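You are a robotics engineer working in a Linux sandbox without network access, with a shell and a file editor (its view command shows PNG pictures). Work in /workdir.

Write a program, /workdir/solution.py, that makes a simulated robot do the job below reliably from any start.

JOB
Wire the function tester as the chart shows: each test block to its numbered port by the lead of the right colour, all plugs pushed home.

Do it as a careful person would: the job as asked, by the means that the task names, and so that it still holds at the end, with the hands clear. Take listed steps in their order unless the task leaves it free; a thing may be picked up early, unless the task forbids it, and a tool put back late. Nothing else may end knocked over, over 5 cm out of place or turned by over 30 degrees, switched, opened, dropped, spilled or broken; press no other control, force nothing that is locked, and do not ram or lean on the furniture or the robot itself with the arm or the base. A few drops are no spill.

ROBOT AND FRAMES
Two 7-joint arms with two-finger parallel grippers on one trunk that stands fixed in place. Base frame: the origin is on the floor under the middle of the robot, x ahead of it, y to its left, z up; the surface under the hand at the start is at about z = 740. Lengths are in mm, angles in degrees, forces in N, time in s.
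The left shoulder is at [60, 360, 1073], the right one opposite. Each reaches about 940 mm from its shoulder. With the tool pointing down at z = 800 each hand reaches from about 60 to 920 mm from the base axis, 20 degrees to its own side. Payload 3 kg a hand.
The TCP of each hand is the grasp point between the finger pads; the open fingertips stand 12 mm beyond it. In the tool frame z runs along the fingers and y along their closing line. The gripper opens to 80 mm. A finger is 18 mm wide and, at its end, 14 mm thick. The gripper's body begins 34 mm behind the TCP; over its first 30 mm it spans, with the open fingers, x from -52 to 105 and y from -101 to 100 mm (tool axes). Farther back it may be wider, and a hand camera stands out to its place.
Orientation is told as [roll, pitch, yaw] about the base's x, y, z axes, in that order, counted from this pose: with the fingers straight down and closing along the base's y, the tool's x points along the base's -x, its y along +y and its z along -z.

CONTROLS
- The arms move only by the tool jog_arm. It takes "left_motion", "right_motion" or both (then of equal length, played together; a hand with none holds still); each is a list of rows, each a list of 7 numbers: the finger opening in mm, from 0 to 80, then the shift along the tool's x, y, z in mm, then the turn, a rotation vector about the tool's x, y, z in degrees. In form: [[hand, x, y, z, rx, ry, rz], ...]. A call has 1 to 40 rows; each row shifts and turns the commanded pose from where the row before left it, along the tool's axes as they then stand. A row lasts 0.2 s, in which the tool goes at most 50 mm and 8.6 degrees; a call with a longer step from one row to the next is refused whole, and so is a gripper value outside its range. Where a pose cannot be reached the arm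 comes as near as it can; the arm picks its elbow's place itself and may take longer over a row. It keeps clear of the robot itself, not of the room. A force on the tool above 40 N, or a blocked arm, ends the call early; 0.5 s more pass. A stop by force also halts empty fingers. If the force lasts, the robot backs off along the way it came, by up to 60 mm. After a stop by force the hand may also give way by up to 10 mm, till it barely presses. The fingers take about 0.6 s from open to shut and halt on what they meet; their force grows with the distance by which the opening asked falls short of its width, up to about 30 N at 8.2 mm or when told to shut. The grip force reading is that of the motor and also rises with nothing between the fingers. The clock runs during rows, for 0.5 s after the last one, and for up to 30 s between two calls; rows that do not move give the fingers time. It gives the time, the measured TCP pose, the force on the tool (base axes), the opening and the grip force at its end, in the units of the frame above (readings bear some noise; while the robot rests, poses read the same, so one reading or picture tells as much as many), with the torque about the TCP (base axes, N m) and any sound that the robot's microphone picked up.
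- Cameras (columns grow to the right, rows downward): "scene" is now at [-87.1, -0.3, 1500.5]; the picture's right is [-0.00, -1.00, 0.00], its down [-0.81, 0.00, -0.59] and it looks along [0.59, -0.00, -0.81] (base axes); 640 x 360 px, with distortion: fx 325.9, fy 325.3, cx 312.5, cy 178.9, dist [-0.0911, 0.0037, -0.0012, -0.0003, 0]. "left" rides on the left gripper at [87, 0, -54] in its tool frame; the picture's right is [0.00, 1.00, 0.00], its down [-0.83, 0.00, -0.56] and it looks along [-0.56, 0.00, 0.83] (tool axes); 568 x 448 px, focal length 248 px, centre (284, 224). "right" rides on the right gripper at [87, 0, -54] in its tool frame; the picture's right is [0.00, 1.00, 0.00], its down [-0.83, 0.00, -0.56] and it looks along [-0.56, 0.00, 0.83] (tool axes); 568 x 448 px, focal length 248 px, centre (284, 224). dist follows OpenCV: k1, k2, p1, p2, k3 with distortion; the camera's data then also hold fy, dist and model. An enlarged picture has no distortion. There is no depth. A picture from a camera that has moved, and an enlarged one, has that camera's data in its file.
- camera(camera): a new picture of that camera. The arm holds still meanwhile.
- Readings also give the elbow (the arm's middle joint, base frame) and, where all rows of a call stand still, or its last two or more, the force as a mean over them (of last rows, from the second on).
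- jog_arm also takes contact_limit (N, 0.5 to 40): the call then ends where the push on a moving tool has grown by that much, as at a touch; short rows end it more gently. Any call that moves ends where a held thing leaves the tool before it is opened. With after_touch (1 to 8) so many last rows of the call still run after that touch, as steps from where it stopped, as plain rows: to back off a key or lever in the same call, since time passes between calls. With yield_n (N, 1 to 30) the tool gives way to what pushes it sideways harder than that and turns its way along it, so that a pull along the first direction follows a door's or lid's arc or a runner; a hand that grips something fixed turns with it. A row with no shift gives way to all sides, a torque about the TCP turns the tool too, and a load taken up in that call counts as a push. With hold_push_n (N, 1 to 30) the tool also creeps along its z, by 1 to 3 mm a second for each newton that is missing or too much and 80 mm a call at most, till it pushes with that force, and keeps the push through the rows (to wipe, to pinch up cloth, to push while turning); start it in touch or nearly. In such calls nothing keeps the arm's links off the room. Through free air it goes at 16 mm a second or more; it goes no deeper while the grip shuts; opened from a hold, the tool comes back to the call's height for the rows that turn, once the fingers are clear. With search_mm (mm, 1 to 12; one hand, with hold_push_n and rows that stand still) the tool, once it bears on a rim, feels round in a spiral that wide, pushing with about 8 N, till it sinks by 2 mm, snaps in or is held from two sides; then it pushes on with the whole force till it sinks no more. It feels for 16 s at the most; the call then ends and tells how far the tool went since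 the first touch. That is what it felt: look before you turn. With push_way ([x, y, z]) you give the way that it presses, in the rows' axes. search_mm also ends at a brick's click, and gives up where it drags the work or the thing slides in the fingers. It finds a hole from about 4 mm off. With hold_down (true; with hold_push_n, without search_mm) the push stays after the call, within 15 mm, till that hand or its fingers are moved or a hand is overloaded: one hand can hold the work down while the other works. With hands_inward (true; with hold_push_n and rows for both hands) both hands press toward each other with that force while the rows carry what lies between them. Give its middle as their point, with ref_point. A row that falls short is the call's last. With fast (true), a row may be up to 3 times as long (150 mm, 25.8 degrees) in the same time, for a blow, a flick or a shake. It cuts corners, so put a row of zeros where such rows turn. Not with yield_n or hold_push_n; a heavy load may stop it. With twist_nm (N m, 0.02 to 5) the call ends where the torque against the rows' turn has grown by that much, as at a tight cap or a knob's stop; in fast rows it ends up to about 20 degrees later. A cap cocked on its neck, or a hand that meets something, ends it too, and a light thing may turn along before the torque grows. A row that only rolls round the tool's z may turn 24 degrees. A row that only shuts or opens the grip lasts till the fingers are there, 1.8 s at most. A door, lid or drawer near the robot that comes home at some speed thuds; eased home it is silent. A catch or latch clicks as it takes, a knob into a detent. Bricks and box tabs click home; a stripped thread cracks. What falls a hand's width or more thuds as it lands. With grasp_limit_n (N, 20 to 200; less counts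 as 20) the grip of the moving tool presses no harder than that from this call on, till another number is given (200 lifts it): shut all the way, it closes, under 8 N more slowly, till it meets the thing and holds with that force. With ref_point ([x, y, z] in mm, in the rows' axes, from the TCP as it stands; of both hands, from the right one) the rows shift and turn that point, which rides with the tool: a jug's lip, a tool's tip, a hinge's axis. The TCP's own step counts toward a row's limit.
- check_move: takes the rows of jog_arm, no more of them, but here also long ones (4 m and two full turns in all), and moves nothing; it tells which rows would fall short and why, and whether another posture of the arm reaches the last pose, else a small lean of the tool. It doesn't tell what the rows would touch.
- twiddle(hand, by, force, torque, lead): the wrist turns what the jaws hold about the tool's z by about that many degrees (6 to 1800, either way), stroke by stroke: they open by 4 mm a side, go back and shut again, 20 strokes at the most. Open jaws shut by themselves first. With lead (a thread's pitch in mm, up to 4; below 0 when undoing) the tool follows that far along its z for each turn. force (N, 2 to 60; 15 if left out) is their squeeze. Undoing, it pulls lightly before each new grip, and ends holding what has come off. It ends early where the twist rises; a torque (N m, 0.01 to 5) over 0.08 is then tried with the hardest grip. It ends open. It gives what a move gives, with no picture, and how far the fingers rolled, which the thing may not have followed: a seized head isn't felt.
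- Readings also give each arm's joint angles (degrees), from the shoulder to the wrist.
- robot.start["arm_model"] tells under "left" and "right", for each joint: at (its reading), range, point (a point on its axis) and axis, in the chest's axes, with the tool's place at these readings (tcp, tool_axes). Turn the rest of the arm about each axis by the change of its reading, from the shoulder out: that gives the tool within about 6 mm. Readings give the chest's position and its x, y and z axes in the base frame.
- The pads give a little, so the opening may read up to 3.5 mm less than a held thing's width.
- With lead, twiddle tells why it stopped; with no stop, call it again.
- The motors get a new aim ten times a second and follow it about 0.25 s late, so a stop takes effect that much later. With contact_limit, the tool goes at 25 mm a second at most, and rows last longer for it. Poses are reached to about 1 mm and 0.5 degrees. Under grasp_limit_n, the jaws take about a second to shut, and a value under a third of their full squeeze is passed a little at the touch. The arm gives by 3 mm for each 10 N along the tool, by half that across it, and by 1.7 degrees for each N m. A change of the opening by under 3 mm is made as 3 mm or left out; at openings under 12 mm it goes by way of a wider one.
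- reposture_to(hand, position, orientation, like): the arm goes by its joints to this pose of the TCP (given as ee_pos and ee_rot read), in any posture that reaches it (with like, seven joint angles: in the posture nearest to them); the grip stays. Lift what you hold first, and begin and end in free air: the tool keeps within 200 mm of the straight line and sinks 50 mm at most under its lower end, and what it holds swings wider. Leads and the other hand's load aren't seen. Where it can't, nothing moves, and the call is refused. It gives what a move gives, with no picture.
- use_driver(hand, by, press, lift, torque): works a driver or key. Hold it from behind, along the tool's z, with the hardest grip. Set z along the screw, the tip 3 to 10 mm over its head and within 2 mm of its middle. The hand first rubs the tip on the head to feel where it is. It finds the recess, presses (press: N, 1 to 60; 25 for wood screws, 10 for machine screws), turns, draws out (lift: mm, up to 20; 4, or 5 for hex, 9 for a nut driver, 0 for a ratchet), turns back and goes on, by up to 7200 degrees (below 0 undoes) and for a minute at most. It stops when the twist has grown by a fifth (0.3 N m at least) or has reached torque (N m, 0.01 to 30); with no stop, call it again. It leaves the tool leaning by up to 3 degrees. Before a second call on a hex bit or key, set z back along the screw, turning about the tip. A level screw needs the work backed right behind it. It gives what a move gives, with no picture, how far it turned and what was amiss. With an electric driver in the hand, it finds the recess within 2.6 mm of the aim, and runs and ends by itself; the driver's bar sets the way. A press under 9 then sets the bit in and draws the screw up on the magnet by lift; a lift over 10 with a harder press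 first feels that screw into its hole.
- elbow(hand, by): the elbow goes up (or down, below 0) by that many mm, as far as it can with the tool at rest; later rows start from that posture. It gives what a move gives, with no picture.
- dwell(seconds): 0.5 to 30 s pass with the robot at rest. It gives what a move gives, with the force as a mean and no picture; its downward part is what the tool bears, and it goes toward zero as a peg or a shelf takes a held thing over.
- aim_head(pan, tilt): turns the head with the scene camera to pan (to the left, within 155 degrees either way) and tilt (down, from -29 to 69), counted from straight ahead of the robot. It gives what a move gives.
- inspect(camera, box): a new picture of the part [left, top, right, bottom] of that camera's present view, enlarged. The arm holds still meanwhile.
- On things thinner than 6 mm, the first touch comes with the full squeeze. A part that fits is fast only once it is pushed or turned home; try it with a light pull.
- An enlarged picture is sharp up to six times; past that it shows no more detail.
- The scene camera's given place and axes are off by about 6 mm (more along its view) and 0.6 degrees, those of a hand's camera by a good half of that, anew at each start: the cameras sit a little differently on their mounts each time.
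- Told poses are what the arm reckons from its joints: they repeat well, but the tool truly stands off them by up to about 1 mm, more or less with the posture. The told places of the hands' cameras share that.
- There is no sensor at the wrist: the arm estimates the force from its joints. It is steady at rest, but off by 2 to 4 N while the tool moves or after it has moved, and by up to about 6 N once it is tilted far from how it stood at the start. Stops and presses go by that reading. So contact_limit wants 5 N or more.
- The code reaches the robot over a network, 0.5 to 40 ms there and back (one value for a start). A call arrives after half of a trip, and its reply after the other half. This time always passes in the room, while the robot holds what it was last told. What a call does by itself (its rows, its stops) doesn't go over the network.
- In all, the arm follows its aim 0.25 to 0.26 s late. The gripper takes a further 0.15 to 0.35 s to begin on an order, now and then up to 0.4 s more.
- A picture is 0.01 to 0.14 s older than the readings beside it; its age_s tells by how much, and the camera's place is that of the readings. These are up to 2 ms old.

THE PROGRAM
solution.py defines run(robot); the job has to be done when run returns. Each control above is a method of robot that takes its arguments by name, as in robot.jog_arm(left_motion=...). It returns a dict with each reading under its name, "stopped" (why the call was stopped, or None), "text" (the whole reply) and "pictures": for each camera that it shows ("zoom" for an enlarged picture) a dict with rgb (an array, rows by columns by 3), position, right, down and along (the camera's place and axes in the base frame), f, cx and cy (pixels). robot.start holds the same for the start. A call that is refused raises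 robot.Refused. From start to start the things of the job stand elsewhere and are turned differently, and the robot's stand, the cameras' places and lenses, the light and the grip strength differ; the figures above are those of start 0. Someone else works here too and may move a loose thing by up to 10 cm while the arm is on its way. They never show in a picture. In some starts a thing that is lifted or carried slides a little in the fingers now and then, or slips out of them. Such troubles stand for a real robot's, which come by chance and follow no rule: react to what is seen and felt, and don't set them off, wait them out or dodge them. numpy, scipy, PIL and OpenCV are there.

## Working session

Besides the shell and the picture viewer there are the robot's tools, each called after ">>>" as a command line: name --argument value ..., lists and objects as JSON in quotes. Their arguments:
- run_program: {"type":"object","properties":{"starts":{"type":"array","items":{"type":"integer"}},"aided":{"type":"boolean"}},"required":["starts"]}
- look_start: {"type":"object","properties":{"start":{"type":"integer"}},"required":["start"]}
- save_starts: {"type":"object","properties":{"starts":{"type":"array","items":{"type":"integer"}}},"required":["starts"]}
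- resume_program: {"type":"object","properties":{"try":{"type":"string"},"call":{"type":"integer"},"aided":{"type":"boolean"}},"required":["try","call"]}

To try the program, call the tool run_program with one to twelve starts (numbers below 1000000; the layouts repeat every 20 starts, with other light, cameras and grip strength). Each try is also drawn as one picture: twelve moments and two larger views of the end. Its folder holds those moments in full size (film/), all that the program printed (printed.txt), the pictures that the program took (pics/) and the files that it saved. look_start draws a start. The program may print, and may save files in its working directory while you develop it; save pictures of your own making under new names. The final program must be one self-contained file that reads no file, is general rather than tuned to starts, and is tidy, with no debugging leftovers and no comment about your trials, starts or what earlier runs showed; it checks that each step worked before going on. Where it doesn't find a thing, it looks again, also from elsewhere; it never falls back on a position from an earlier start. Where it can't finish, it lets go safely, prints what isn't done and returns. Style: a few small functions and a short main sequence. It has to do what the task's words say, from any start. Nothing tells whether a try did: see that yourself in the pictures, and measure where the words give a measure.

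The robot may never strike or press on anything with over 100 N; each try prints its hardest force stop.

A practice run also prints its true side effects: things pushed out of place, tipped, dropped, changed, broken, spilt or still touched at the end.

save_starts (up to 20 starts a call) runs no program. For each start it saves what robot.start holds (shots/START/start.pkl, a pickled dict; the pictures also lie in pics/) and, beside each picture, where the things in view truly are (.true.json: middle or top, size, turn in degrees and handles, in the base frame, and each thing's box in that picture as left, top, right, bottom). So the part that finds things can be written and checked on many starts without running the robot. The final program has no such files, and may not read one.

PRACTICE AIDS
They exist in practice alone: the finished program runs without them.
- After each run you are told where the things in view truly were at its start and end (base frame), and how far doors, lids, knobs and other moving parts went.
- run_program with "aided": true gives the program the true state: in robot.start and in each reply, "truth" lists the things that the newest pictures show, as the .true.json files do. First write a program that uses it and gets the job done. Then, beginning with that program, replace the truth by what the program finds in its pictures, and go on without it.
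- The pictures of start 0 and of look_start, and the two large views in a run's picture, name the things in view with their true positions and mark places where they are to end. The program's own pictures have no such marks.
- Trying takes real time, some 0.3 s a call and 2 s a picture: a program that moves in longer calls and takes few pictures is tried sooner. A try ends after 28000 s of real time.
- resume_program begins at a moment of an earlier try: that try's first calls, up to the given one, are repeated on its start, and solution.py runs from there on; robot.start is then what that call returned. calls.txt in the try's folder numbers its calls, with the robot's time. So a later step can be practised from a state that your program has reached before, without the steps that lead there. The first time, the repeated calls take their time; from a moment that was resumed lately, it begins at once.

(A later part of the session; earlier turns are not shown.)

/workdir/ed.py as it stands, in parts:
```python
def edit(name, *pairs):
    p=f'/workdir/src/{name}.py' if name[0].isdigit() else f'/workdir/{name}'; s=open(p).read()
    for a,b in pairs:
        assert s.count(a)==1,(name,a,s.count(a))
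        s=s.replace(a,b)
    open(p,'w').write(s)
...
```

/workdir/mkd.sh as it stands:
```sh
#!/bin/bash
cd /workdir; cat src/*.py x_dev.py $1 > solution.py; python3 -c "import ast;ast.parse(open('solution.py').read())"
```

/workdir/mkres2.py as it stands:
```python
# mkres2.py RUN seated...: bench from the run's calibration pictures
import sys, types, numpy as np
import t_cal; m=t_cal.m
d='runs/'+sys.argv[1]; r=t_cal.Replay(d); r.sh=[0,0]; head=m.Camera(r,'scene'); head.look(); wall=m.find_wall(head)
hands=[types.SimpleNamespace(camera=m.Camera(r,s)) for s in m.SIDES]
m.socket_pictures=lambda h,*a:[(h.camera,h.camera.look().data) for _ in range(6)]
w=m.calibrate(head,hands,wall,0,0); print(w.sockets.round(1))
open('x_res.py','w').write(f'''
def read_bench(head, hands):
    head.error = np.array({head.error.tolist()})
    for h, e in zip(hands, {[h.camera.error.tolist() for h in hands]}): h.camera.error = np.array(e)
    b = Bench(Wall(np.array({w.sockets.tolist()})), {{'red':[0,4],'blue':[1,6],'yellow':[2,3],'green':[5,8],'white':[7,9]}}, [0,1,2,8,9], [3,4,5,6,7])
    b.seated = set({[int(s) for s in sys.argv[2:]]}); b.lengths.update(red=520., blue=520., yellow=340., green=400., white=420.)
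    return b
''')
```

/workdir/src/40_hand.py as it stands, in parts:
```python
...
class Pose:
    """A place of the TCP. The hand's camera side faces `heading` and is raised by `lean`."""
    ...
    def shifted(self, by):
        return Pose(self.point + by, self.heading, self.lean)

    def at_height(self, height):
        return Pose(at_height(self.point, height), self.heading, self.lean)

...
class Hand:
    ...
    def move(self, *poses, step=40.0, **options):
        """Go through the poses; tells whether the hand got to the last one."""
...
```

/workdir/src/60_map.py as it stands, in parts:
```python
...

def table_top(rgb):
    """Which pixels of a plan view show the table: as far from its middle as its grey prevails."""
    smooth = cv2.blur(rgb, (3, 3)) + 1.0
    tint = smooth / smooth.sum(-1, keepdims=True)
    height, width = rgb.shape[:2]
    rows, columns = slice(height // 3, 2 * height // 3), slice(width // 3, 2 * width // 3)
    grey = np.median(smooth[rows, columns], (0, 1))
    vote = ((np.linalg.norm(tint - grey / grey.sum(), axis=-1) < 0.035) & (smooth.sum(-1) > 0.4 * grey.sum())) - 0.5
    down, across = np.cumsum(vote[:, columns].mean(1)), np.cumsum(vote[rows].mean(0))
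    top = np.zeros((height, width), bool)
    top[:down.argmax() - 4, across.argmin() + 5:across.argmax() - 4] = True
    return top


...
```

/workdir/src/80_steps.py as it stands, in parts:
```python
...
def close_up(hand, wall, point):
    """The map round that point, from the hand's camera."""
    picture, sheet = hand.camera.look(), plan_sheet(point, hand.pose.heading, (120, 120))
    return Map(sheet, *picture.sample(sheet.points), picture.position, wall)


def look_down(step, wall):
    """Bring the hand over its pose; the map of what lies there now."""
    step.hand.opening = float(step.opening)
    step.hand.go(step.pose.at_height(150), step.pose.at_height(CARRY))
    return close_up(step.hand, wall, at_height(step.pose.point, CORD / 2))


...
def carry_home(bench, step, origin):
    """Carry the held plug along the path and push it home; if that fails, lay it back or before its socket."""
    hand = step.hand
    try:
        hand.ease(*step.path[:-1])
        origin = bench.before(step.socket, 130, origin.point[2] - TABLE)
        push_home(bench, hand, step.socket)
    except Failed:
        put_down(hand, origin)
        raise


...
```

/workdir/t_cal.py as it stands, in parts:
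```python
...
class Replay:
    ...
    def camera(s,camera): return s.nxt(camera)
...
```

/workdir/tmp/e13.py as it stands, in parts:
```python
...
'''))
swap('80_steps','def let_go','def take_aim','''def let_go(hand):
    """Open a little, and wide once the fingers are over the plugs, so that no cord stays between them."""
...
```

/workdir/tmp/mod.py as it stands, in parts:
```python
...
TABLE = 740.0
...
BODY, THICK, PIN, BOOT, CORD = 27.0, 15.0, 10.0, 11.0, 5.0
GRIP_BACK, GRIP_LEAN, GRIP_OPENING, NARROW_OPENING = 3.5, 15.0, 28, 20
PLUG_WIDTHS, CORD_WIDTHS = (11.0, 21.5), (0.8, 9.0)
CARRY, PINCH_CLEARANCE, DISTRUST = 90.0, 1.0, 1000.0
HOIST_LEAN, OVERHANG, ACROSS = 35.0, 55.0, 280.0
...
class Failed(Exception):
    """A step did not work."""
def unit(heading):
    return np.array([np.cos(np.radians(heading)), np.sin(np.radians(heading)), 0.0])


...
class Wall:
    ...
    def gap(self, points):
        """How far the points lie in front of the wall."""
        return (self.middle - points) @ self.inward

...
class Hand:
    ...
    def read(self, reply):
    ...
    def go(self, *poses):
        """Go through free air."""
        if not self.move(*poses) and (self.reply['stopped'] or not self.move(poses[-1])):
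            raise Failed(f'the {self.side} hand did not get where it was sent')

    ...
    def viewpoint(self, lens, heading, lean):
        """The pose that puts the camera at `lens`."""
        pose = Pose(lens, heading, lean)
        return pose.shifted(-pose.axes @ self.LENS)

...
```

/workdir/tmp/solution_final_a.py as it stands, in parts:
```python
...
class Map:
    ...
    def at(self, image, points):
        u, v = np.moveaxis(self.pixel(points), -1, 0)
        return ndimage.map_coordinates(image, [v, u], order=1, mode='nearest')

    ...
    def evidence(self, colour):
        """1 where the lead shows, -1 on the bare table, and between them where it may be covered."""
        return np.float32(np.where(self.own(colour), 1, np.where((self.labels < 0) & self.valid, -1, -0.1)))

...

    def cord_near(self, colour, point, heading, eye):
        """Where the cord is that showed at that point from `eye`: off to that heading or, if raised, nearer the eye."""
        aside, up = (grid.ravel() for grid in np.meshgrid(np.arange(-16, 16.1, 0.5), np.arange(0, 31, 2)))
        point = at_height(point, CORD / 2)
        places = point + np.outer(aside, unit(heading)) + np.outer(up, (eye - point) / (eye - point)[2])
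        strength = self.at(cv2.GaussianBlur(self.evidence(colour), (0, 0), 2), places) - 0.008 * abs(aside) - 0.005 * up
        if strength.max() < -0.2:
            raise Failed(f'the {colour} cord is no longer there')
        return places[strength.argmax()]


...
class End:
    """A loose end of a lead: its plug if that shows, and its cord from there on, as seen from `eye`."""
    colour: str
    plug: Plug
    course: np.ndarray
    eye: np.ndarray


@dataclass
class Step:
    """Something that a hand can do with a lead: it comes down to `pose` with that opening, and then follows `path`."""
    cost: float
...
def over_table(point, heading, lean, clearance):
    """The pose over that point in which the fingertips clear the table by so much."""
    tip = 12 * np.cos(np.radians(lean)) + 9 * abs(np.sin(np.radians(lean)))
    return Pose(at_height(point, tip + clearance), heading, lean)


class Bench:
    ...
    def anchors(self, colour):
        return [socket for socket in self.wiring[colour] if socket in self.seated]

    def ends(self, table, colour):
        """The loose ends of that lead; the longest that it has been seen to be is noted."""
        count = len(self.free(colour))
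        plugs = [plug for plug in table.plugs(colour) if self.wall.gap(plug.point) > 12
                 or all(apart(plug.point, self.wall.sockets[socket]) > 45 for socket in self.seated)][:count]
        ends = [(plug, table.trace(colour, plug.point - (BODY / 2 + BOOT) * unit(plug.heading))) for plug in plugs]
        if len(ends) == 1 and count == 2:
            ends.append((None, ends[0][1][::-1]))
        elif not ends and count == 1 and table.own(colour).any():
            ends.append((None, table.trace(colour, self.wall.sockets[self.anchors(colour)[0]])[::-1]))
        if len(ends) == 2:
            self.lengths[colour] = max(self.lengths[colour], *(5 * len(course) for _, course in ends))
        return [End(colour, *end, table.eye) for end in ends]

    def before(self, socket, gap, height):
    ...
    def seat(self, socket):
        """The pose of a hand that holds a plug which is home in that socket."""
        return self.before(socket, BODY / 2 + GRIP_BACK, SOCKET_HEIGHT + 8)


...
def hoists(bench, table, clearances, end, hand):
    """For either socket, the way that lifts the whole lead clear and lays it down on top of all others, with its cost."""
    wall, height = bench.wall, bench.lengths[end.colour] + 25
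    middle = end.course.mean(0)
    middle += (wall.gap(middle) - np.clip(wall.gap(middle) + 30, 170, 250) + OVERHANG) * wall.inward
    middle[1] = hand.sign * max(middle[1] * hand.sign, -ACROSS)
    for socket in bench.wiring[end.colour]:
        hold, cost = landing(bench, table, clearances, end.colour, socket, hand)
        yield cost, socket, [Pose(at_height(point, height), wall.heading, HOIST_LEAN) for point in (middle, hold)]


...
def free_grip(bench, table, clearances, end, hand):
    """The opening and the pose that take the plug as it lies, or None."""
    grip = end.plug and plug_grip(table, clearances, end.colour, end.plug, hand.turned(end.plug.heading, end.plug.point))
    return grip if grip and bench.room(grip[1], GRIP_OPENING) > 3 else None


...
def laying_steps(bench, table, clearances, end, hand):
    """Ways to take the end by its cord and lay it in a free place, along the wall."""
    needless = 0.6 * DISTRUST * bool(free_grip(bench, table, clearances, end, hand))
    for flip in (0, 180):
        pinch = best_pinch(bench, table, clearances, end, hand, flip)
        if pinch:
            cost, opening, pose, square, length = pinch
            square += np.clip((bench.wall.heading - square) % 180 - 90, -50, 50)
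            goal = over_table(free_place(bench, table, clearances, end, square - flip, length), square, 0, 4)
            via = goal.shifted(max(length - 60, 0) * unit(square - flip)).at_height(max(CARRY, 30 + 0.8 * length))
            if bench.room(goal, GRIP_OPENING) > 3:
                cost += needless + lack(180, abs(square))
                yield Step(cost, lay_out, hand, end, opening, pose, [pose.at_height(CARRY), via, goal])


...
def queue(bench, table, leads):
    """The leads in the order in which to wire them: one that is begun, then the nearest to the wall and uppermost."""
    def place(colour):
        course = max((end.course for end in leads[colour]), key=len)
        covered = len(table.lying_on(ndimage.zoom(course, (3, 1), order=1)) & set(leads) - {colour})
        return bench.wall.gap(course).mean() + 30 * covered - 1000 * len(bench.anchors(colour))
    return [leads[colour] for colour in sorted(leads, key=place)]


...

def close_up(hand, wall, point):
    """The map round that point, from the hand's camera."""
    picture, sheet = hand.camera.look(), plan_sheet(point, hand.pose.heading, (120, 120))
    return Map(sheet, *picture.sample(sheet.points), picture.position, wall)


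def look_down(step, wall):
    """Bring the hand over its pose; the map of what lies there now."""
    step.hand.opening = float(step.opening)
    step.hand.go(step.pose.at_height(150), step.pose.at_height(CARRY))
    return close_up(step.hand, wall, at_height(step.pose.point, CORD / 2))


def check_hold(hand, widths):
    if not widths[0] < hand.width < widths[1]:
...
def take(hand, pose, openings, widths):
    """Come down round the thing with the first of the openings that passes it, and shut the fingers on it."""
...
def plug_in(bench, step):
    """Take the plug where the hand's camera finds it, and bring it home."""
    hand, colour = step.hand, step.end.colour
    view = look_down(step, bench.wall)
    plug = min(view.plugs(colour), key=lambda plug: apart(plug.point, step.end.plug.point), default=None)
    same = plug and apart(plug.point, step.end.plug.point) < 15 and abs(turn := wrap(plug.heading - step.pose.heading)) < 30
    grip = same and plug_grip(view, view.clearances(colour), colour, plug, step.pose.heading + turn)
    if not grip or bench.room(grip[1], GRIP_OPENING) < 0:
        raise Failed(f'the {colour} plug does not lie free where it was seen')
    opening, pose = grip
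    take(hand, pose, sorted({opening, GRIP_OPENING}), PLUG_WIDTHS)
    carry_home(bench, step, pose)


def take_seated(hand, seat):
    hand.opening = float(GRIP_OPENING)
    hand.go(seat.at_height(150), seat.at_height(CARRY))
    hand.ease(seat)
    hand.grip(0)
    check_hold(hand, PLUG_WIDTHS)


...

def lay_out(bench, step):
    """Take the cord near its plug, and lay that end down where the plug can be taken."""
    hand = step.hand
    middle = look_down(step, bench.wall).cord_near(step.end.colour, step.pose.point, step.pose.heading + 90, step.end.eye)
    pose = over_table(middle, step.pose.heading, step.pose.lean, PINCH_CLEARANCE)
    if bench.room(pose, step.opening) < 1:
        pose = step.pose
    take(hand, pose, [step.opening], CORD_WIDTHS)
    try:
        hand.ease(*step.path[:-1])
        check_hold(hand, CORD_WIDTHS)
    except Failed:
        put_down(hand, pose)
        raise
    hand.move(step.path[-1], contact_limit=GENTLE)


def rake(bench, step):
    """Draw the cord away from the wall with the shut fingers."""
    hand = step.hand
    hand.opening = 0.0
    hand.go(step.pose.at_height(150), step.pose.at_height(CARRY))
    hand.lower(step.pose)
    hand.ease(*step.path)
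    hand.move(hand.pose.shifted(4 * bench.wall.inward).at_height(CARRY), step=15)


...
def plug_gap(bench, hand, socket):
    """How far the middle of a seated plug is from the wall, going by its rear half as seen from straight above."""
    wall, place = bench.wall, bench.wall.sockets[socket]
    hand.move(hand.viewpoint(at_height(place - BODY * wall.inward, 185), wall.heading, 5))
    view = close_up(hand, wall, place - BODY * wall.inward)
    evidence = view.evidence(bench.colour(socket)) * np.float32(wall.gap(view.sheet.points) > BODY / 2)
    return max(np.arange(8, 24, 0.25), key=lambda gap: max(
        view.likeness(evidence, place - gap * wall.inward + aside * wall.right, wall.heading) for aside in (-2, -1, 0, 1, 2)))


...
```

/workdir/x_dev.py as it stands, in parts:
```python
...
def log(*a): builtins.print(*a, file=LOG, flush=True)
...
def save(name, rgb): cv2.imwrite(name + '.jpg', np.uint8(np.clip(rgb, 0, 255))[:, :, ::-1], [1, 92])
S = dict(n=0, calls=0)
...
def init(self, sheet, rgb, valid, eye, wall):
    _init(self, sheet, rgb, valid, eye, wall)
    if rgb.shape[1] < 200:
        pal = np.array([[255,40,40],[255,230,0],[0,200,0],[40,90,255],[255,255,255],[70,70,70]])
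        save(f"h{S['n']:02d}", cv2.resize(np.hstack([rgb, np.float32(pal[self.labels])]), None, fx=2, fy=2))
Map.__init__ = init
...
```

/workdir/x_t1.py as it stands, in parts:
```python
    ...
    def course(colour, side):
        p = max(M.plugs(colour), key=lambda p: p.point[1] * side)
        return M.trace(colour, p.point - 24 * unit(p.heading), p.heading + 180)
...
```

View /workdir/tmp/a.png

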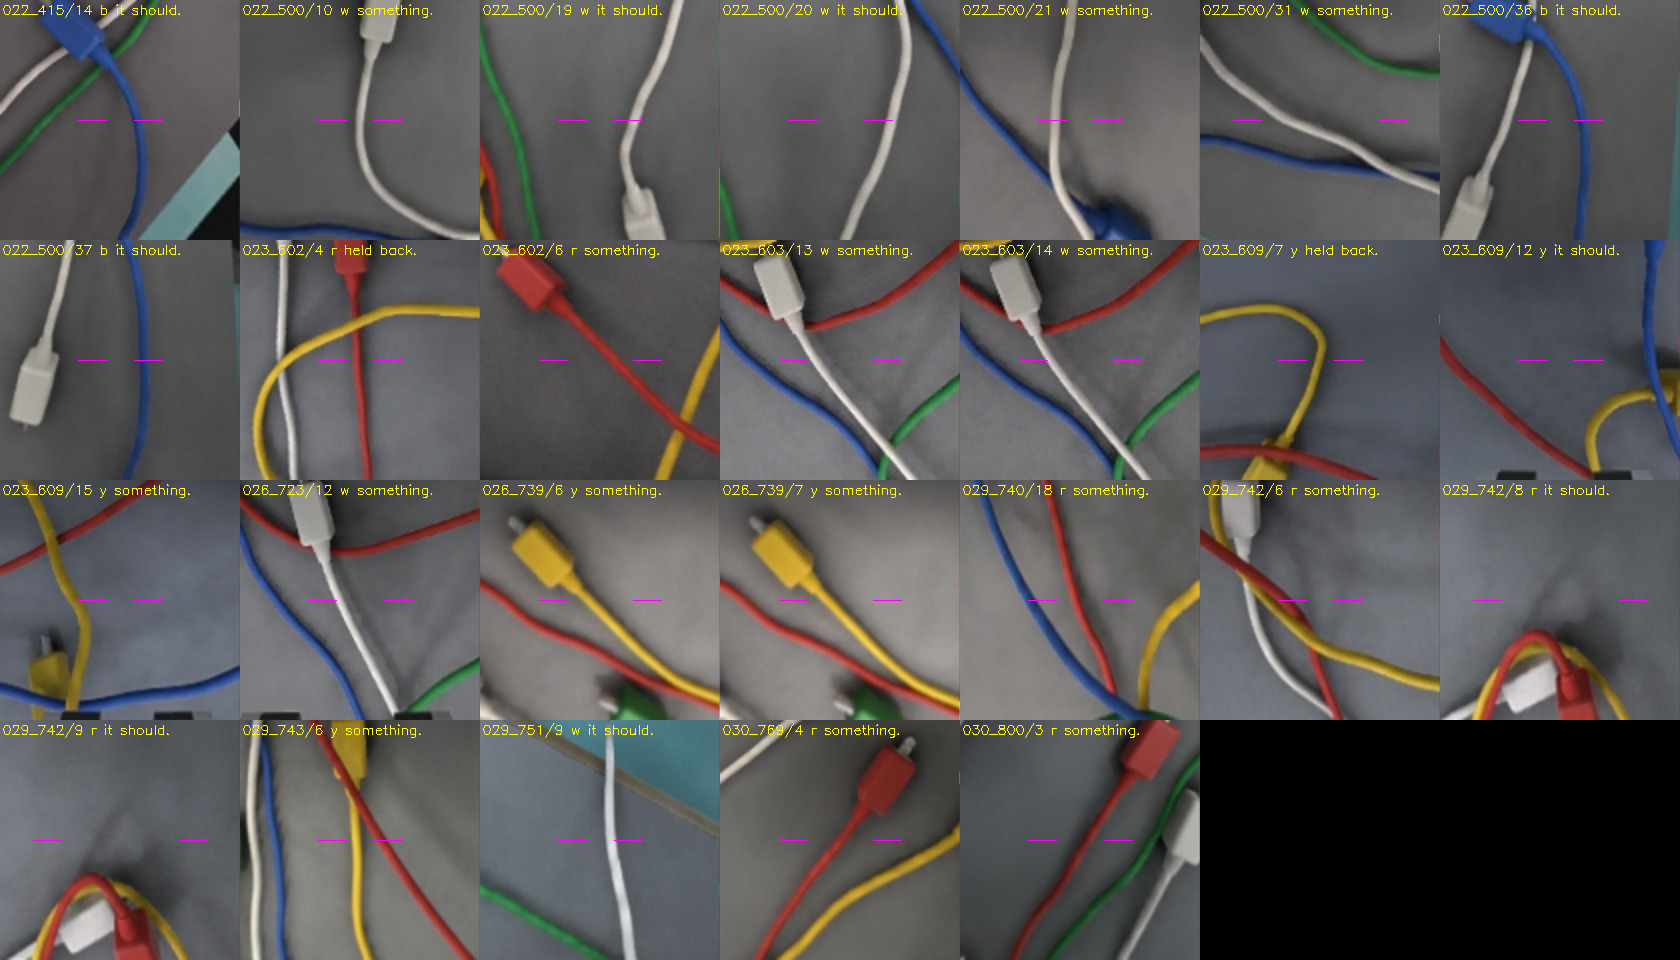

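```bash
cd /workdir; rm -rf tmp/src_v8; cp -r src tmp/src_v8; python3 - <<'E'
from ed import edit
edit('60_map',('''    def cord_near(self, colour, point, heading, eye):
        """Where the cord is that showed at that point from `eye`: off to that heading or, if raised, nearer the eye."""
        aside, up = (grid.ravel() for grid in np.meshgrid(np.arange(-16, 16.1, 0.5), np.arange(0, 31, 2)))
        point = at_height(point, CORD / 2)
        places = point + np.outer(aside, unit(heading)) + np.outer(up, (eye - point) / (eye - point)[2])
        strength = self.at(cv2.GaussianBlur(self.evidence(colour), (0, 0), 2), places) - 0.008 * abs(aside) - 0.005 * up
        if strength.max() < -0.2:
            raise Failed(f'the {colour} cord is no longer there')
        return places[strength.argmax()]
''','''
def cord_near(views, colour, point, heading, eye):
    """Where the maps agree on the cord that showed at that point from `eye`: off to that heading or, if raised, nearer the eye."""
    aside, up = (grid.ravel() for grid in np.meshgrid(np.arange(-16, 16.1, 0.5), np.arange(0, 51)))
    point = at_height(point, CORD / 2)
    places = point + np.outer(aside, unit(heading)) + np.outer(up, (eye - point) / (eye - point)[2])
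    strength = np.mean([view.at(cv2.GaussianBlur(view.evidence(colour), (0, 0), 2), places) for view in views], 0)
    strength -= 0.008 * abs(aside) + 0.003 * up
    if strength.max() < -0.2:
        raise Failed(f'the {colour} cord is no longer there')
    return places[strength.argmax()]
'''))
edit('70_plan',('''    """A loose end of a lead: its plug if that shows, and its cord from there on, as seen from `eye`."""
    colour: str
    plug: Plug
    course: np.ndarray
    eye: np.ndarray
''','''    """A loose end of a lead: its plug if that shows, and its cord from there on, as seen from `eye`.

    If the lead hangs over the table's edge, `brinks` holds the place where it does.
    """
    colour: str
    plug: Plug
    course: np.ndarray
    eye: np.ndarray
    brinks: list
'''),('''        return [End(colour, *end, table.eye) for end in ends]
''','''        brinks = [course[0] for plug, course in ends if not plug and table.at(table.inside, course[:1]) < 10]
        return [End(colour, *end, table.eye, brinks) for end in ends]
'''),('''    """For either socket, the way that lifts the whole lead clear and lays it down on top of all others, with its cost."""
''','''    """For either socket, the ways that lift the whole lead clear and lay it down on top of all others, with their costs.

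    A lead that hangs over the table's edge is lifted from beyond it, or its plug would catch there.
    """
'''),('''        yield cost, socket, [Pose(at_height(point, height), wall.heading, HOIST_LEAN) for point in (middle, hold)]
''','''        path = [Pose(at_height(point, height), wall.heading, HOIST_LEAN) for point in (middle, hold)]
        yield cost + DISTRUST * len(end.brinks), socket, path
        for brink, inset in product(end.brinks, (25, 45)):
            lift = Pose(brink + inset * wall.inward, wall.heading, 0)
            yield cost + inset, socket, [lift.at_height(0.7 * height), lift.at_height(height + 20), *path]
'''),('''    needless = 0.6 * DISTRUST * bool(free_grip(bench, table, clearances, end, hand))
''','''    needless = DISTRUST * (0.6 * bool(free_grip(bench, table, clearances, end, hand)) + 2 * len(end.brinks))
'''),('''    """The leads in the order in which to wire them: one that is begun, then the nearest to the wall and uppermost."""
''','''    """The leads in the order in which to wire them: one that may fall, one that is begun, the nearest to the wall and uppermost."""
'''),('''        return bench.wall.gap(course).mean() + 30 * covered - 1000 * len(bench.anchors(colour))
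''','''        urgency = 2 * len(leads[colour][0].brinks) + len(bench.anchors(colour))
        return bench.wall.gap(course).mean() + 30 * covered - 1000 * urgency
'''))
edit('80_steps',('''    hand = step.hand
    middle = look_down(step, bench.wall).cord_near(step.end.colour, step.pose.point, step.pose.heading + 90, step.end.eye)
    pose = over_table(middle, step.pose.heading, step.pose.lean, PINCH_CLEARANCE)
''','''    hand, across = step.hand, step.pose.heading + 90
    views = [look_down(step, bench.wall)]
    hand.move(hand.pose.shifted(50 * np.sign(unit(across) @ -bench.wall.inward) * unit(across)).at_height(CARRY + 20))
    views.append(close_up(hand, bench.wall, at_height(step.pose.point, CORD / 2)))
    middle = cord_near(views, step.end.colour, step.pose.point, across, step.end.eye)
    pose = over_table(middle, step.pose.heading, step.pose.lean, max(middle[2] - TABLE - 7, PINCH_CLEARANCE))
'''))
E
grep -n "def lower" -A8 src/40_hand.py; grep -n "def take(" -A9 src/80_steps.py
```

```text
124:    def lower(self, pose):
125-        """Come down to the table; tells whether the fingers got there, or came to rest on something."""
126-        self.ease(pose.at_height(CARRY - 25), pose.shifted(13 * UP))
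127-        self.settle(pose.shifted(13 * UP))
128-        self.move(pose, step=1.5, contact_limit=GENTLE)
129-        return self.pose.point[2] - pose.point[2] < 2
130-
131-    def still(self, rows):
132-        return [[self.opening] + [0.0] * 6] * rows
21:def take(hand, pose, openings, widths):
22-    """Come down round the thing with the first of the openings that passes it, and shut the fingers on it."""
23-    for hand.opening in openings:
24-        if hand.lower(pose):
25-            hand.grip(0)
26-            return check_hold(hand, widths)
27-    raise Failed(f'the {hand.side} hand came to rest on something')
28-
29-
30-def let_go(hand):
```

```bash
cd /workdir; python3 - <<'E'
from ed import edit
edit('80_steps',('''    hand, across = step.hand, step.pose.heading + 90
    views = [look_down(step, bench.wall)]
    hand.move(hand.pose.shifted(50 * np.sign(unit(across) @ -bench.wall.inward) * unit(across)).at_height(CARRY + 20))
    views.append(close_up(hand, bench.wall, at_height(step.pose.point, CORD / 2)))
    middle = cord_near(views, step.end.colour, step.pose.point, across, step.end.eye)
''','''    hand, across = step.hand, step.pose.heading + 90
    views = [close_up(hand, bench.wall, step.pose.shifted(aside * unit(across)).at_height(150), at_height(step.pose.point, CORD / 2))
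             for aside in (-45, 45)]
    middle = cord_near(views, step.end.colour, step.pose.point, across, step.end.eye)
'''),('''    take(hand, pose, [step.opening], CORD_WIDTHS)
''','''    come_over(hand, pose, step.opening)
    take(hand, pose, [step.opening], CORD_WIDTHS)
'''),('''def close_up(hand, wall, point):
    """The map round that point, from the hand's camera."""
    picture, sheet''','''def come_over(hand, pose, opening):
    hand.opening = float(opening)
    hand.go(pose.at_height(150), pose.at_height(CARRY))


def close_up(hand, wall, pose, point):
    """The map round that point, from the camera of the hand in that pose."""
    hand.move(pose)
    picture, sheet'''),('''def look_down(step, wall):
    """Bring the hand over its pose; the map of what lies there now."""
    step.hand.opening = float(step.opening)
    step.hand.go(step.pose.at_height(150), step.pose.at_height(CARRY))
    return close_up(step.hand, wall, at_height(step.pose.point, CORD / 2))


''',''),('''    view = look_down(step, bench.wall)
''','''    come_over(hand, step.pose, step.opening)
    view = close_up(hand, bench.wall, hand.pose, at_height(step.pose.point, CORD / 2))
'''),('''    hand.opening = float(GRIP_OPENING)
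    hand.go(seat.at_height(150), seat.at_height(CARRY))
''','''    come_over(hand, seat, GRIP_OPENING)
'''),('''    hand.opening = 0.0
    hand.go(step.pose.at_height(150), step.pose.at_height(CARRY))
''','''    come_over(hand, step.pose, 0)
'''),('''    hand.move(hand.viewpoint(at_height(place - BODY * wall.inward, 185), wall.heading, 5))
    view = close_up(hand, wall, place - BODY * wall.inward)
''','''    rear = place - BODY * wall.inward
    view = close_up(hand, wall, hand.viewpoint(at_height(rear, 185), wall.heading, 5), rear)
'''))
# simpler: close_up stays where the hand is; the callers move
edit('80_steps',('''def close_up(hand, wall, pose, point):
    """The map round that point, from the camera of the hand in that pose."""
    hand.move(pose)
''','''def close_up(hand, wall, point):
    """The map round that point, from the hand's camera."""
'''),('''    view = close_up(hand, bench.wall, hand.pose, at_height(step.pose.point, CORD / 2))
''','''    view = close_up(hand, bench.wall, at_height(step.pose.point, CORD / 2))
'''),('''    rear = place - BODY * wall.inward
    view = close_up(hand, wall, hand.viewpoint(at_height(rear, 185), wall.heading, 5), rear)
''','''    hand.move(hand.viewpoint(at_height(place - BODY * wall.inward, 185), wall.heading, 5))
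    view = close_up(hand, wall, place - BODY * wall.inward)
'''),('''    hand, across = step.hand, step.pose.heading + 90
    views = [close_up(hand, bench.wall, step.pose.shifted(aside * unit(across)).at_height(150), at_height(step.pose.point, CORD / 2))
             for aside in (-45, 45)]
    middle = cord_near(views, step.end.colour, step.pose.point, across, step.end.eye)
''','''    hand, middle = step.hand, find_cord(step, bench.wall)
'''),('''def lay_out(bench, step):
''','''def find_cord(step, wall):
    """Look at the cord from both sides; where it now is: off to one side or, if it is raised, nearer the head's eye."""
    point, across, eye = at_height(step.pose.point, CORD / 2), unit(step.pose.heading + 90), step.end.eye
    aside, up = (grid.ravel() for grid in np.meshgrid(np.arange(-16, 16.1, 0.5), np.arange(51)))
    places = point + np.outer(aside, across) + np.outer(up, (eye - point) / (eye - point)[2])
    strength = -0.008 * abs(aside) - 0.003 * up
    for shift in (-45, 45):
        step.hand.move(step.pose.shifted(shift * across).at_height(150))
        view = close_up(step.hand, wall, point)
        strength += view.at(cv2.GaussianBlur(view.evidence(step.end.colour), (0, 0), 2), places) / 2
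    if strength.max() < -0.2:
        raise Failed(f'the {step.end.colour} cord is no longer there')
    return places[strength.argmax()]


def lay_out(bench, step):
'''))
import re
s=open('src/60_map.py').read(); a=s.index('\ndef cord_near'); b=s.index('\n\ndef table_top'); s=s[:a].rstrip('\n')+'\n'+s[b:]; open('src/60_map.py','w').write(s)
E
diff -r tmp/src_v8 src | grep -v '^[0-9]' | cut -c1-170 | head -150
cat >> x_dev.py <<'E'
_fc = find_cord
def find_cord(step, wall):
    p = _fc(step, wall); log('  CORD', p - at_height(step.pose.point, 0)); return p
E
python3 - <<'E'
s=open('/workdir/x_dev.py').read()
s=s.replace('''        save(f"h{S['n']:02d}", cv2''','''        S['h'] = 'b' if S.get('hn') == S['n'] else ''; S['hn'] = S['n']
        save(f"h{S['n']:02d}{S['h']}", cv2''')
open('/workdir/x_dev.py','w').write(s)
E
cat > x_watch.py <<'E'
def press_all(*a): return set()
_j2 = Hand.jog
def j2(self, rows, **o):
    r = _j2(self, rows, **o)
    if S['n']:
        p = self.robot.camera(camera='scene'); S['k'] = S.get('k', 0) + 1
        z = self.robot.camera(camera=self.side)['pictures'][self.side]['rgb']
        save(f"s{S['k']:02d}", np.hstack([cv2.resize(p['pictures']['scene']['rgb'][20:344, 200:610], (568, 448)), z]))
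        log('      ', S['k'], [(t['centre'], t['tilt']) for t in p['truth'] if t['name'] == S['c'] + ' plug'])
    return r
Hand.jog = j2
E
python3 mkres2.py 031_start1084 0 4 2 3 9 >/dev/null; cat x_watch.py >> x_res.py; echo "MOST_STEPS = 2" >> x_res.py; ./mkd.sh x_res.py
```

```text
diff -r tmp/src_v8/60_map.py src/60_map.py
<     def cord_near(self, colour, point, heading, eye):
<         """Where the cord is that showed at that point from `eye`: off to that heading or, if raised, nearer the eye."""
<         aside, up = (grid.ravel() for grid in np.meshgrid(np.arange(-16, 16.1, 0.5), np.arange(0, 31, 2)))
<         point = at_height(point, CORD / 2)
<         places = point + np.outer(aside, unit(heading)) + np.outer(up, (eye - point) / (eye - point)[2])
<         strength = self.at(cv2.GaussianBlur(self.evidence(colour), (0, 0), 2), places) - 0.008 * abs(aside) - 0.005 * up
<         if strength.max() < -0.2:
<             raise Failed(f'the {colour} cord is no longer there')
<         return places[strength.argmax()]
< 
diff -r tmp/src_v8/70_plan.py src/70_plan.py
<     """A loose end of a lead: its plug if that shows, and its cord from there on, as seen from `eye`."""
---
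>     """A loose end of a lead: its plug if that shows, and its cord from there on, as seen from `eye`.
> 
>     If the lead hangs over the table's edge, `brinks` holds the place where it does.
>     """
>     brinks: list
<         return [End(colour, *end, table.eye) for end in ends]
---
>         brinks = [course[0] for plug, course in ends if not plug and table.at(table.inside, course[:1]) < 10]
>         return [End(colour, *end, table.eye, brinks) for end in ends]
<     """For either socket, the way that lifts the whole lead clear and lays it down on top of all others, with its cost."""
---
>     """For either socket, the ways that lift the whole lead clear and lay it down on top of all others, with their costs.
> 
>     A lead that hangs over the table's edge is lifted from beyond it, or its plug would catch there.
>     """
<         yield cost, socket, [Pose(at_height(point, height), wall.heading, HOIST_LEAN) for point in (middle, hold)]
---
>         path = [Pose(at_height(point, height), wall.heading, HOIST_LEAN) for point in (middle, hold)]
>         yield cost + DISTRUST * len(end.brinks), socket, path
>         for brink, inset in product(end.brinks, (25, 45)):
>             lift = Pose(brink + inset * wall.inward, wall.heading, 0)
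>             yield cost + inset, socket, [lift.at_height(0.7 * height), lift.at_height(height + 20), *path]
<     needless = 0.6 * DISTRUST * bool(free_grip(bench, table, clearances, end, hand))
---
>     needless = DISTRUST * (0.6 * bool(free_grip(bench, table, clearances, end, hand)) + 2 * len(end.brinks))
<     """The leads in the order in which to wire them: one that is begun, then the nearest to the wall and uppermost."""
---
>     """The leads in the order in which to wire them: one that may fall, one that is begun, the nearest to the wall and uppermost."""
<         return bench.wall.gap(course).mean() + 30 * covered - 1000 * len(bench.anchors(colour))
---
>         urgency = 2 * len(leads[colour][0].brinks) + len(bench.anchors(colour))
>         return bench.wall.gap(course).mean() + 30 * covered - 1000 * urgency
diff -r tmp/src_v8/80_steps.py src/80_steps.py
> def come_over(hand, pose, opening):
>     hand.opening = float(opening)
>     hand.go(pose.at_height(150), pose.at_height(CARRY))
> 
> 
< def look_down(step, wall):
<     """Bring the hand over its pose; the map of what lies there now."""
<     step.hand.opening = float(step.opening)
<     step.hand.go(step.pose.at_height(150), step.pose.at_height(CARRY))
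<     return close_up(step.hand, wall, at_height(step.pose.point, CORD / 2))
< 
< 
<     view = look_down(step, bench.wall)
---
>     come_over(hand, step.pose, step.opening)
>     view = close_up(hand, bench.wall, at_height(step.pose.point, CORD / 2))
<     hand.opening = float(GRIP_OPENING)
<     hand.go(seat.at_height(150), seat.at_height(CARRY))
---
>     come_over(hand, seat, GRIP_OPENING)
> def find_cord(step, wall):
>     """Look at the cord from both sides; where it now is: off to one side or, if it is raised, nearer the head's eye."""
>     point, across, eye = at_height(step.pose.point, CORD / 2), unit(step.pose.heading + 90), step.end.eye
>     aside, up = (grid.ravel() for grid in np.meshgrid(np.arange(-16, 16.1, 0.5), np.arange(51)))
>     places = point + np.outer(aside, across) + np.outer(up, (eye - point) / (eye - point)[2])
>     strength = -0.008 * abs(aside) - 0.003 * up
>     for shift in (-45, 45):
>         step.hand.move(step.pose.shifted(shift * across).at_height(150))
>         view = close_up(step.hand, wall, point)
>         strength += view.at(cv2.GaussianBlur(view.evidence(step.end.colour), (0, 0), 2), places) / 2
>     if strength.max() < -0.2:
>         raise Failed(f'the {step.end.colour} cord is no longer there')
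>     return places[strength.argmax()]
> 
> 
<     hand = step.hand
<     middle = look_down(step, bench.wall).cord_near(step.end.colour, step.pose.point, step.pose.heading + 90, step.end.eye)
<     pose = over_table(middle, step.pose.heading, step.pose.lean, PINCH_CLEARANCE)
---
>     hand, middle = step.hand, find_cord(step, bench.wall)
>     pose = over_table(middle, step.pose.heading, step.pose.lean, max(middle[2] - TABLE - 7, PINCH_CLEARANCE))
>     come_over(hand, pose, step.opening)
<     hand.opening = 0.0
<     hand.go(step.pose.at_height(150), step.pose.at_height(CARRY))
---
>     come_over(hand, step.pose, 0)
```

>>> resume_program --try "031_start1084" --call 246 --aided true

```text
start 1084: the program ran to its end; ended at 600 s after 127 calls; force stops 0; side effects: none; picture: runs/034_start1084/film.png
truly, at the start (base frame, mm): red lead middle [525.0, 21.0, 743.0]; red plug middle [497.0, 296.0, 747.0], turned -84.0 degrees; red plug middle [548.0, -253.0, 747.0], turned -93.0 degrees; blue lead middle [385.0, 72.0, 743.0]; blue plug middle [428.0, 344.0, 747.0], turned -97.0 degrees; blue plug middle [347.0, -201.0, 747.0], turned -92.0 degrees; yellow lead middle [488.0, -20.0, 743.0]; yellow plug middle [493.0, 165.0, 747.0], turned -103.0 degrees; yellow plug middle [480.0, -206.0, 747.0], turned -80.0 degrees; green lead middle [426.0, -190.0, 743.0]; green plug middle [448.0, 25.0, 747.0], turned -95.0 degrees; green plug middle [408.0, -405.0, 747.0], turned -99.0 degrees; white lead middle [515.0, -86.0, 743.0]; white plug middle [526.0, 140.0, 748.0], turned -96.0 degrees; white plug middle [501.0, -311.0, 747.0], turned -88.0 degrees; wiring chart middle [838.0, -76.0, 906.0], turned -92.0 degrees
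truly, at the end (base frame, mm): red lead middle [441.0, 185.0, 757.0]; red plug middle [557.0, 15.0, 780.0], turned -174.0 degrees; red plug middle [558.0, 355.0, 780.0], turned 90.0 degrees; blue lead middle [384.0, 72.0, 743.0]; blue plug middle [428.0, 344.0, 747.0], turned 27.0 degrees; blue plug middle [341.0, -201.0, 747.0], turned 31.0 degrees; yellow lead middle [462.0, 111.0, 762.0]; yellow plug middle [558.0, 165.0, 780.0], turned 23.0 degrees; yellow plug middle [558.0, 60.0, 780.0], turned -173.0 degrees; green lead middle [427.0, -190.0, 743.0]; green plug middle [448.0, 25.0, 747.0], turned 73.0 degrees; green plug middle [408.0, -405.0, 747.0], turned 152.0 degrees; white lead middle [456.0, -240.0, 757.0]; white plug middle [558.0, -120.0, 780.0], turned 34.0 degrees; white plug middle [558.0, -360.0, 780.0], turned -148.0 degrees
Not done: after many tries some leads are still loose (blue, green).
```

>>> resume_program --try "031_start1084" --call 286 --aided true

```text
start 1084: the program ran to its end; ended at 713 s after 144 calls; force stops 0; side effects: none; picture: runs/035_start1084/film.png
truly, at the start (base frame, mm): red lead middle [525.0, 21.0, 743.0]; red plug middle [497.0, 296.0, 747.0], turned -84.0 degrees; red plug middle [548.0, -253.0, 747.0], turned -93.0 degrees; blue lead middle [385.0, 72.0, 743.0]; blue plug middle [428.0, 344.0, 747.0], turned -97.0 degrees; blue plug middle [347.0, -201.0, 747.0], turned -92.0 degrees; yellow lead middle [488.0, -20.0, 743.0]; yellow plug middle [493.0, 165.0, 747.0], turned -103.0 degrees; yellow plug middle [480.0, -206.0, 747.0], turned -80.0 degrees; green lead middle [426.0, -190.0, 743.0]; green plug middle [448.0, 25.0, 747.0], turned -95.0 degrees; green plug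 middle [408.0, -405.0, 747.0], turned -99.0 degrees; white lead middle [515.0, -86.0, 743.0]; white plug middle [526.0, 140.0, 748.0], turned -96.0 degrees; white plug middle [501.0, -311.0, 747.0], turned -88.0 degrees; wiring chart middle [838.0, -76.0, 906.0], turned -92.0 degrees
truly, at the end (base frame, mm): red lead middle [441.0, 185.0, 757.0]; red plug middle [557.0, 15.0, 780.0], turned -174.0 degrees; red plug middle [558.0, 355.0, 780.0], turned 90.0 degrees; blue lead middle [384.0, 71.0, 743.0]; blue plug middle [428.0, 343.0, 747.0], turned -100.0 degrees; blue plug middle [338.0, -201.0, 747.0], turned 76.0 degrees; yellow lead middle [462.0, 111.0, 762.0]; yellow plug middle [558.0, 165.0, 780.0], turned 23.0 degrees; yellow plug middle [558.0, 60.0, 780.0], turned -173.0 degrees; green lead middle [426.0, -190.0, 743.0]; green plug middle [448.0, 25.0, 747.0], turned -142.0 degrees; green plug middle [408.0, -405.0, 747.0], turned 104.0 degrees; white lead middle [455.0, -244.0, 757.0]; white plug middle [558.0, -120.0, 780.0], turned -90.0 degrees; white plug middle [558.0, -360.0, 780.0], turned -146.0 degrees
Not done: after many tries some leads are still loose (blue, green).
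```

```bash
cd /workdir; for r in 034 035; do sed -E 's/\[ *-?[0-9]+( +-?[0-9]+){6}\]//; s/\{.contact_limit.: [0-9]+\}//; s/, \(\[558.0, -3[56][09].0, 780.0\], [0-9]+\)//' runs/${r}_start1084/log.txt | cut -c1-190 | awk '/^       /{printf "%s\n",$0;next}{printf "%s%s",(NR>1&&p?"\n":""),$0;p=($0!~/^   [0-9]/)}' | tr -s ' ' | head -24; echo; done
```

```text
 521s l 2 [380.4 540.1 319.6] 180 0 w 80.0 F [ 2. -1.2 -0.6] 522s r 2 [ 380.4 -539.8 320. ] -180 0 w 80.0 F [-0.5 -0.7 -0.7] empty [1, 5, 6, 7, 8] GAPS {0: 14.9, 2: 14.8, 3: 14.8, 4: 15.8, 9: 14.7}
STEP 1 lay_out white - right cost 64 open 14 [ 381.9 -156. 13. ] -69 0 -> [ 392.8 -209.6 16. ] -90 L 420.0 gap 191 0.7s
 528s r 14 [ 339.6 -172.8 147.2] -69 1 w 80.0 F [-2. -0.4 -1.1] 1 [([357.0, -44.0, 757.0], 47)]
 529s r 3 [ 424.9 -140.3 150.3] -69 0 w 80.0 F [-0.7 -0.6 0.6] 2 [([357.0, -44.0, 757.0], 47)]
 CORD [-24.2 8.2 43.5]
 530s r 4 [ 356.5 -147.6 90.3] -69 0 w 13.6 F [-1.2 -0.7 0.4] 3 [([357.0, -44.0, 757.0], 47)]
 532s r 1 [ 358.5 -148. 64.8] -69 0 w 13.6 F [-1.9 -0.6 1.2] 4 [([357.0, -44.0, 757.0], 47)]
 533s r 1 [ 357.3 -147.9 61.1] -69 0 w 13.6 F [-0.7 -1.3 0.5] 5 [([357.0, -44.0, 757.0], 47)]
 535s r 9 [ 358.3 -147.4 49.1] -69 0 w 13.6 F [-0.3 0.3 -0.5] 6 [([357.0, -44.0, 757.0], 47)]
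 536s r 3 [ 358.3 -147.4 49.1] -69 0 w 2.4 F [-0.3 0.3 -0.5] 7 [([357.0, -44.0, 757.0], 47)]
 539s r 2 [ 381.6 -155.6 89.4] -69 0 w 2.4 F [-0.4 -0.3 -0.6] 8 [([368.0, -50.0, 760.0], 36)]
 541s r 3 [ 392.7 -160.3 117.8] -90 0 w 2.4 F [-1.8 -0.6 -0.3] 9 [([379.0, -77.0, 763.0], 14)]
 546s r 3 [ 393.4 -210.1 16. ] -90 0 w 2.4 F [-0.1 -0.4 0.3] 10 [([382.0, -76.0, 749.0], 82)]
 547s r 3 [ 393.5 -210.2 16. ] -90 0 w 27.6 F [-0.1 -0.6 0.3] 11 [([383.0, -76.0, 748.0], 89)]
 548s r 2 [ 393.3 -209.9 41. ] -90 0 w 27.6 F [-1.5 -0.2 0.2] 12 [([383.0, -76.0, 748.0], 89)]
 550s r 3 [ 393.2 -210. 40.9] -90 0 w 80.0 F [-1.6 -0.3 0.2] 13 [([383.0, -76.0, 748.0], 89)]
 552s r 6 [ 392.3 -208.9 150.1] -90 0 w 80.0 F [-0.3 -0.4 -0.1] 14 [([383.0, -76.0, 748.0], 89)]
 555s r 13 [ 380.3 -540.4 321.3] -180 0 w 80.0 F [-0.4 -0.7 1. ] 15 [([383.0, -76.0, 748.0], 89)]
 empty [1, 5, 6, 7, 8] GAPS {0: 14.9, 2: 14.8, 3: 14.8, 4: 15.8, 9: 14.7}
STEP 2 plug_in white 7 left cost 123 open 20 [383.7 -78.9 19.9] 104 15.0 -> [ 555.8 -119.1 48. ] 0 L 420.0 gap 189 0.6s
 561s l 18 [384.8 -80.1 122.9] 104 15 w 19.6 F [1.6 0.6 0. ] 16 [([383.0, -76.0, 748.0], 89)]
 562s l 1 [384.9 -80.1 92.7] 104 15 w 19.6 F [ 0.4 -0.7 0.5] 17 [([383.0, -76.0, 748.0], 89)]
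 564s l 1 [383.5 -77.8 65.5] 102 15 w 19.6 F [0. 0.3 0. ] 18 [([383.0, -76.0, 748.0], 89)]
 566s l 1 [383.8 -76.8 32.3] 102 15 w 19.6 F [ 1.4 -0.1 1. ] 19 [([383.0, -76.0, 748.0], 89)]

 572s l 2 [380.4 540.1 319.6] 180 0 w 80.0 F [ 1.5 -1.3 0.7] 573s r 2 [ 379.6 -540.4 319.8] -180 0 w 80.0 F [-1.1 0.4 0. ] empty [1, 5, 6, 7, 8] GAPS {0: 14.9, 2: 14.8, 3: 14.8, 4: 15.8, 9: 14.7}
STEP 1 plug_anew white 9 right cost 137 open 28 [ 555.7 -359.1 48. ] 0 15.0 -> [ 555.7 -359.1 48. ] 0 L 420.0 gap 17 0.6s
 579s r 18 [ 516.1 -398.7 186.3] -39 12 w 27.8 F [-1.6 1.2 -0.3] 1 [([254.0, -355.0, 579.0], 9)]
 581s r 7 [ 554.5 -359.1 88.6] 0 15 w 27.8 F [-0.1 0.4 0.2] 2 [([254.0, -355.0, 579.0], 9)]
 583s r 2 [ 556.3 -359.4 48.2] 0 15 w 27.8 F [-1.3 -0.8 0.9] 3 [([254.0, -355.0, 579.0], 9)]
 585s r 3 [ 555.7 -359.6 48.1] 0 15 w 14.2 F [-0.8 -0.5 1. ] HELD w 2.3 -0.4 -8.1 t90 4 [([254.0, -355.0, 579.0], 9)]
 585s r 1 [ 531.4 -359.6 47.6] 0 15 w 14.2 F [ 0.3 -0.4 2.4] heard: pop HELD w 2.6 -0.4 -7.6 t90 5 [([265.0, -356.0, 557.0], 12), ([534.0, -360.0, 780.0], 90)]
 592s r 5 [ 472. -358.3 200.3] 0 15 w 14.2 F [-0.5 -1.1 0.3] HELD w 3.0 0.3 -7.3 t90 6 [([268.0, -352.0, 576.0], 9), ([475.0, -358.0, 933.0], 90)]
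 601s r 5 [ 313.3 -352.5 311.2] 0 0 w 14.2 F [-0.3 1. -0.6] HELD w 0.7 0.5 -7.2 t75 7 [([235.0, -347.0, 648.0], 9), ([314.0, -352.0, 1044.0], 75)]
 607s r 4 [ 312.1 -350.7 465.1] 0 0 w 14.2 F [ 0.2 -0.7 0. ] HELD w 0.9 0.7 -7.1 t79 8 [([247.0, -345.0, 798.0], 11), ([313.0, -350.0, 1198.0], 79)]
 614s r 5 [ 454.2 -365.1 444.9] 0 35 w 14.2 F [ 0.3 -1. 0.6] HELD w 5.8 0.1 -5.9 t114 9 [([360.0, -352.0, 762.0], 22), ([460.0, -365.0, 1179.0], 114)]
 627s r 8 [449.6 -47. 443.8] 0 35 w 14.2 F [ 0.7 -0.5 0.7] HELD w 5.4 0.0 -5.8 t115 10 [([399.0, -117.0, 760.0], 35), ([455.0, -47.0, 1178.0], 115)]
 646s r 12 [ 499.4 -360.6 90.7] 0 15 w 14.2 F [-1.1 -0.5 1. ] HELD w 3.6 -0.4 -7.7 t96 11 [([381.0, -116.0, 747.0], 90), ([503.0, -361.0, 823.0], 96)]
 FIT w 5.7 -7.0 t95.1 roll 0
 649s r 2 [ 532.2 -358.8 46.8] 0 10 w 14.2 F [-1.2 0.4 2.7] HELD w 2.8 -0.2 -8.8 t91 12 [([381.0, -116.0, 747.0], 90), ([535.0, -359.0, 778.0], 91)]
 653s r 20 [ 555.8 -359.9 48.2] 0 10 w 14.2 F [-3. -1.6 1.5] stopped in row 17 (right hand): changed by as much as was as heard: snap HELD w 2.2 -0.1 -8.2 t91 13 [([381.0, -116.0, 747.0], 90)]
 655s r 3 [ 555.8 -359.9 48.3] 0 10 w 28.2 F [ 0.2 -1.2 0.4] 14 [([381.0, -116.0, 747.0], 90)]
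 656s r 2 [ 555.6 -359.5 72.5] 0 10 w 28.2 F [-0.4 0.5 0.4] 15 [([381.0, -116.0, 747.0], 90)]
 657s r 1 [ 556.7 -359.5 73.3] 0 10 w 28.2 F [-1.5 -0.9 0. ] 16 [([381.0, -116.0, 747.0], 90)]
 658s r 1 [ 555.6 -360.4 73.6] 0 10 w 28.2 F [-1.9 0.1 -0.2] 17 [([381.0, -116.0, 747.0], 90)]
 660s r 3 [ 555.6 -360.3 73.8] 0 10 w 80.0 F [-0.5 -0.5 0.4] 18 [([381.0, -116.0, 747.0], 90)]
 661s r 4 [ 555.1 -360.3 149.4] 0 10 w 80.0 F [-1.2 -0.6 0.2] 19 [([381.0, -116.0, 747.0], 90)]
 665s r 18 [ 425.4 -493.1 275.9] -133 2 w 80.0 F [ 0.7 -0.3 1.9] 20 [([381.0, -116.0, 747.0], 90)]
 667s r 6 [ 379.5 -539.6 320.2] -180 0 w 80.0 F [-2.2 -0.7 0.1] 21 [([381.0, -116.0, 747.0], 90)]
```

```bash
cd /workdir; python3 mkres2.py 031_start1084 0 4 2 3 5 8 1 6 >/dev/null; cat x_watch.py >> x_res.py; echo "MOST_STEPS = 4" >> x_res.py; ./mkd.sh x_res.py
```

```text
(no output)
```

>>> resume_program --try "031_start1084" --call 427 --aided true

```text
start 1084: the program ran to its end; ended at 1041 s after 239 calls; force stops 0; side effects: none; picture: runs/036_start1084/film.png
truly, at the start (base frame, mm): red lead middle [525.0, 21.0, 743.0]; red plug middle [497.0, 296.0, 747.0], turned -84.0 degrees; red plug middle [548.0, -253.0, 747.0], turned -93.0 degrees; blue lead middle [385.0, 72.0, 743.0]; blue plug middle [428.0, 344.0, 747.0], turned -97.0 degrees; blue plug middle [347.0, -201.0, 747.0], turned -92.0 degrees; yellow lead middle [488.0, -20.0, 743.0]; yellow plug middle [493.0, 165.0, 747.0], turned -103.0 degrees; yellow plug middle [480.0, -206.0, 747.0], turned -80.0 degrees; green lead middle [426.0, -190.0, 743.0]; green plug middle [448.0, 25.0, 747.0], turned -95.0 degrees; green plug middle [408.0, -405.0, 747.0], turned -99.0 degrees; white lead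 middle [515.0, -86.0, 743.0]; white plug middle [526.0, 140.0, 748.0], turned -96.0 degrees; white plug middle [501.0, -311.0, 747.0], turned -88.0 degrees; wiring chart middle [838.0, -76.0, 906.0], turned -92.0 degrees
truly, at the end (base frame, mm): red lead middle [442.0, 185.0, 756.0]; red plug middle [557.0, 15.0, 780.0], turned -170.0 degrees; red plug middle [558.0, 355.0, 780.0], turned 90.0 degrees; blue lead middle [440.0, 94.0, 757.0]; blue plug middle [558.0, 260.0, 780.0], turned -169.0 degrees; blue plug middle [558.0, -75.0, 780.0], turned -123.0 degrees; yellow lead middle [462.0, 110.0, 761.0]; yellow plug middle [558.0, 165.0, 780.0], turned 24.0 degrees; yellow plug middle [558.0, 60.0, 780.0], turned -173.0 degrees; green lead middle [457.0, -134.0, 758.0]; green plug middle [558.0, -245.0, 780.0], turned -140.0 degrees; green plug middle [558.0, -30.0, 780.0], turned -120.0 degrees; white lead middle [269.0, -357.0, 580.0]; white plug middle [269.0, -364.0, 356.0], turned 10.0 degrees; white plug middle [333.0, -324.0, 752.0], turned 68.0 degrees
Not done: after many tries some leads are still loose (white).
```

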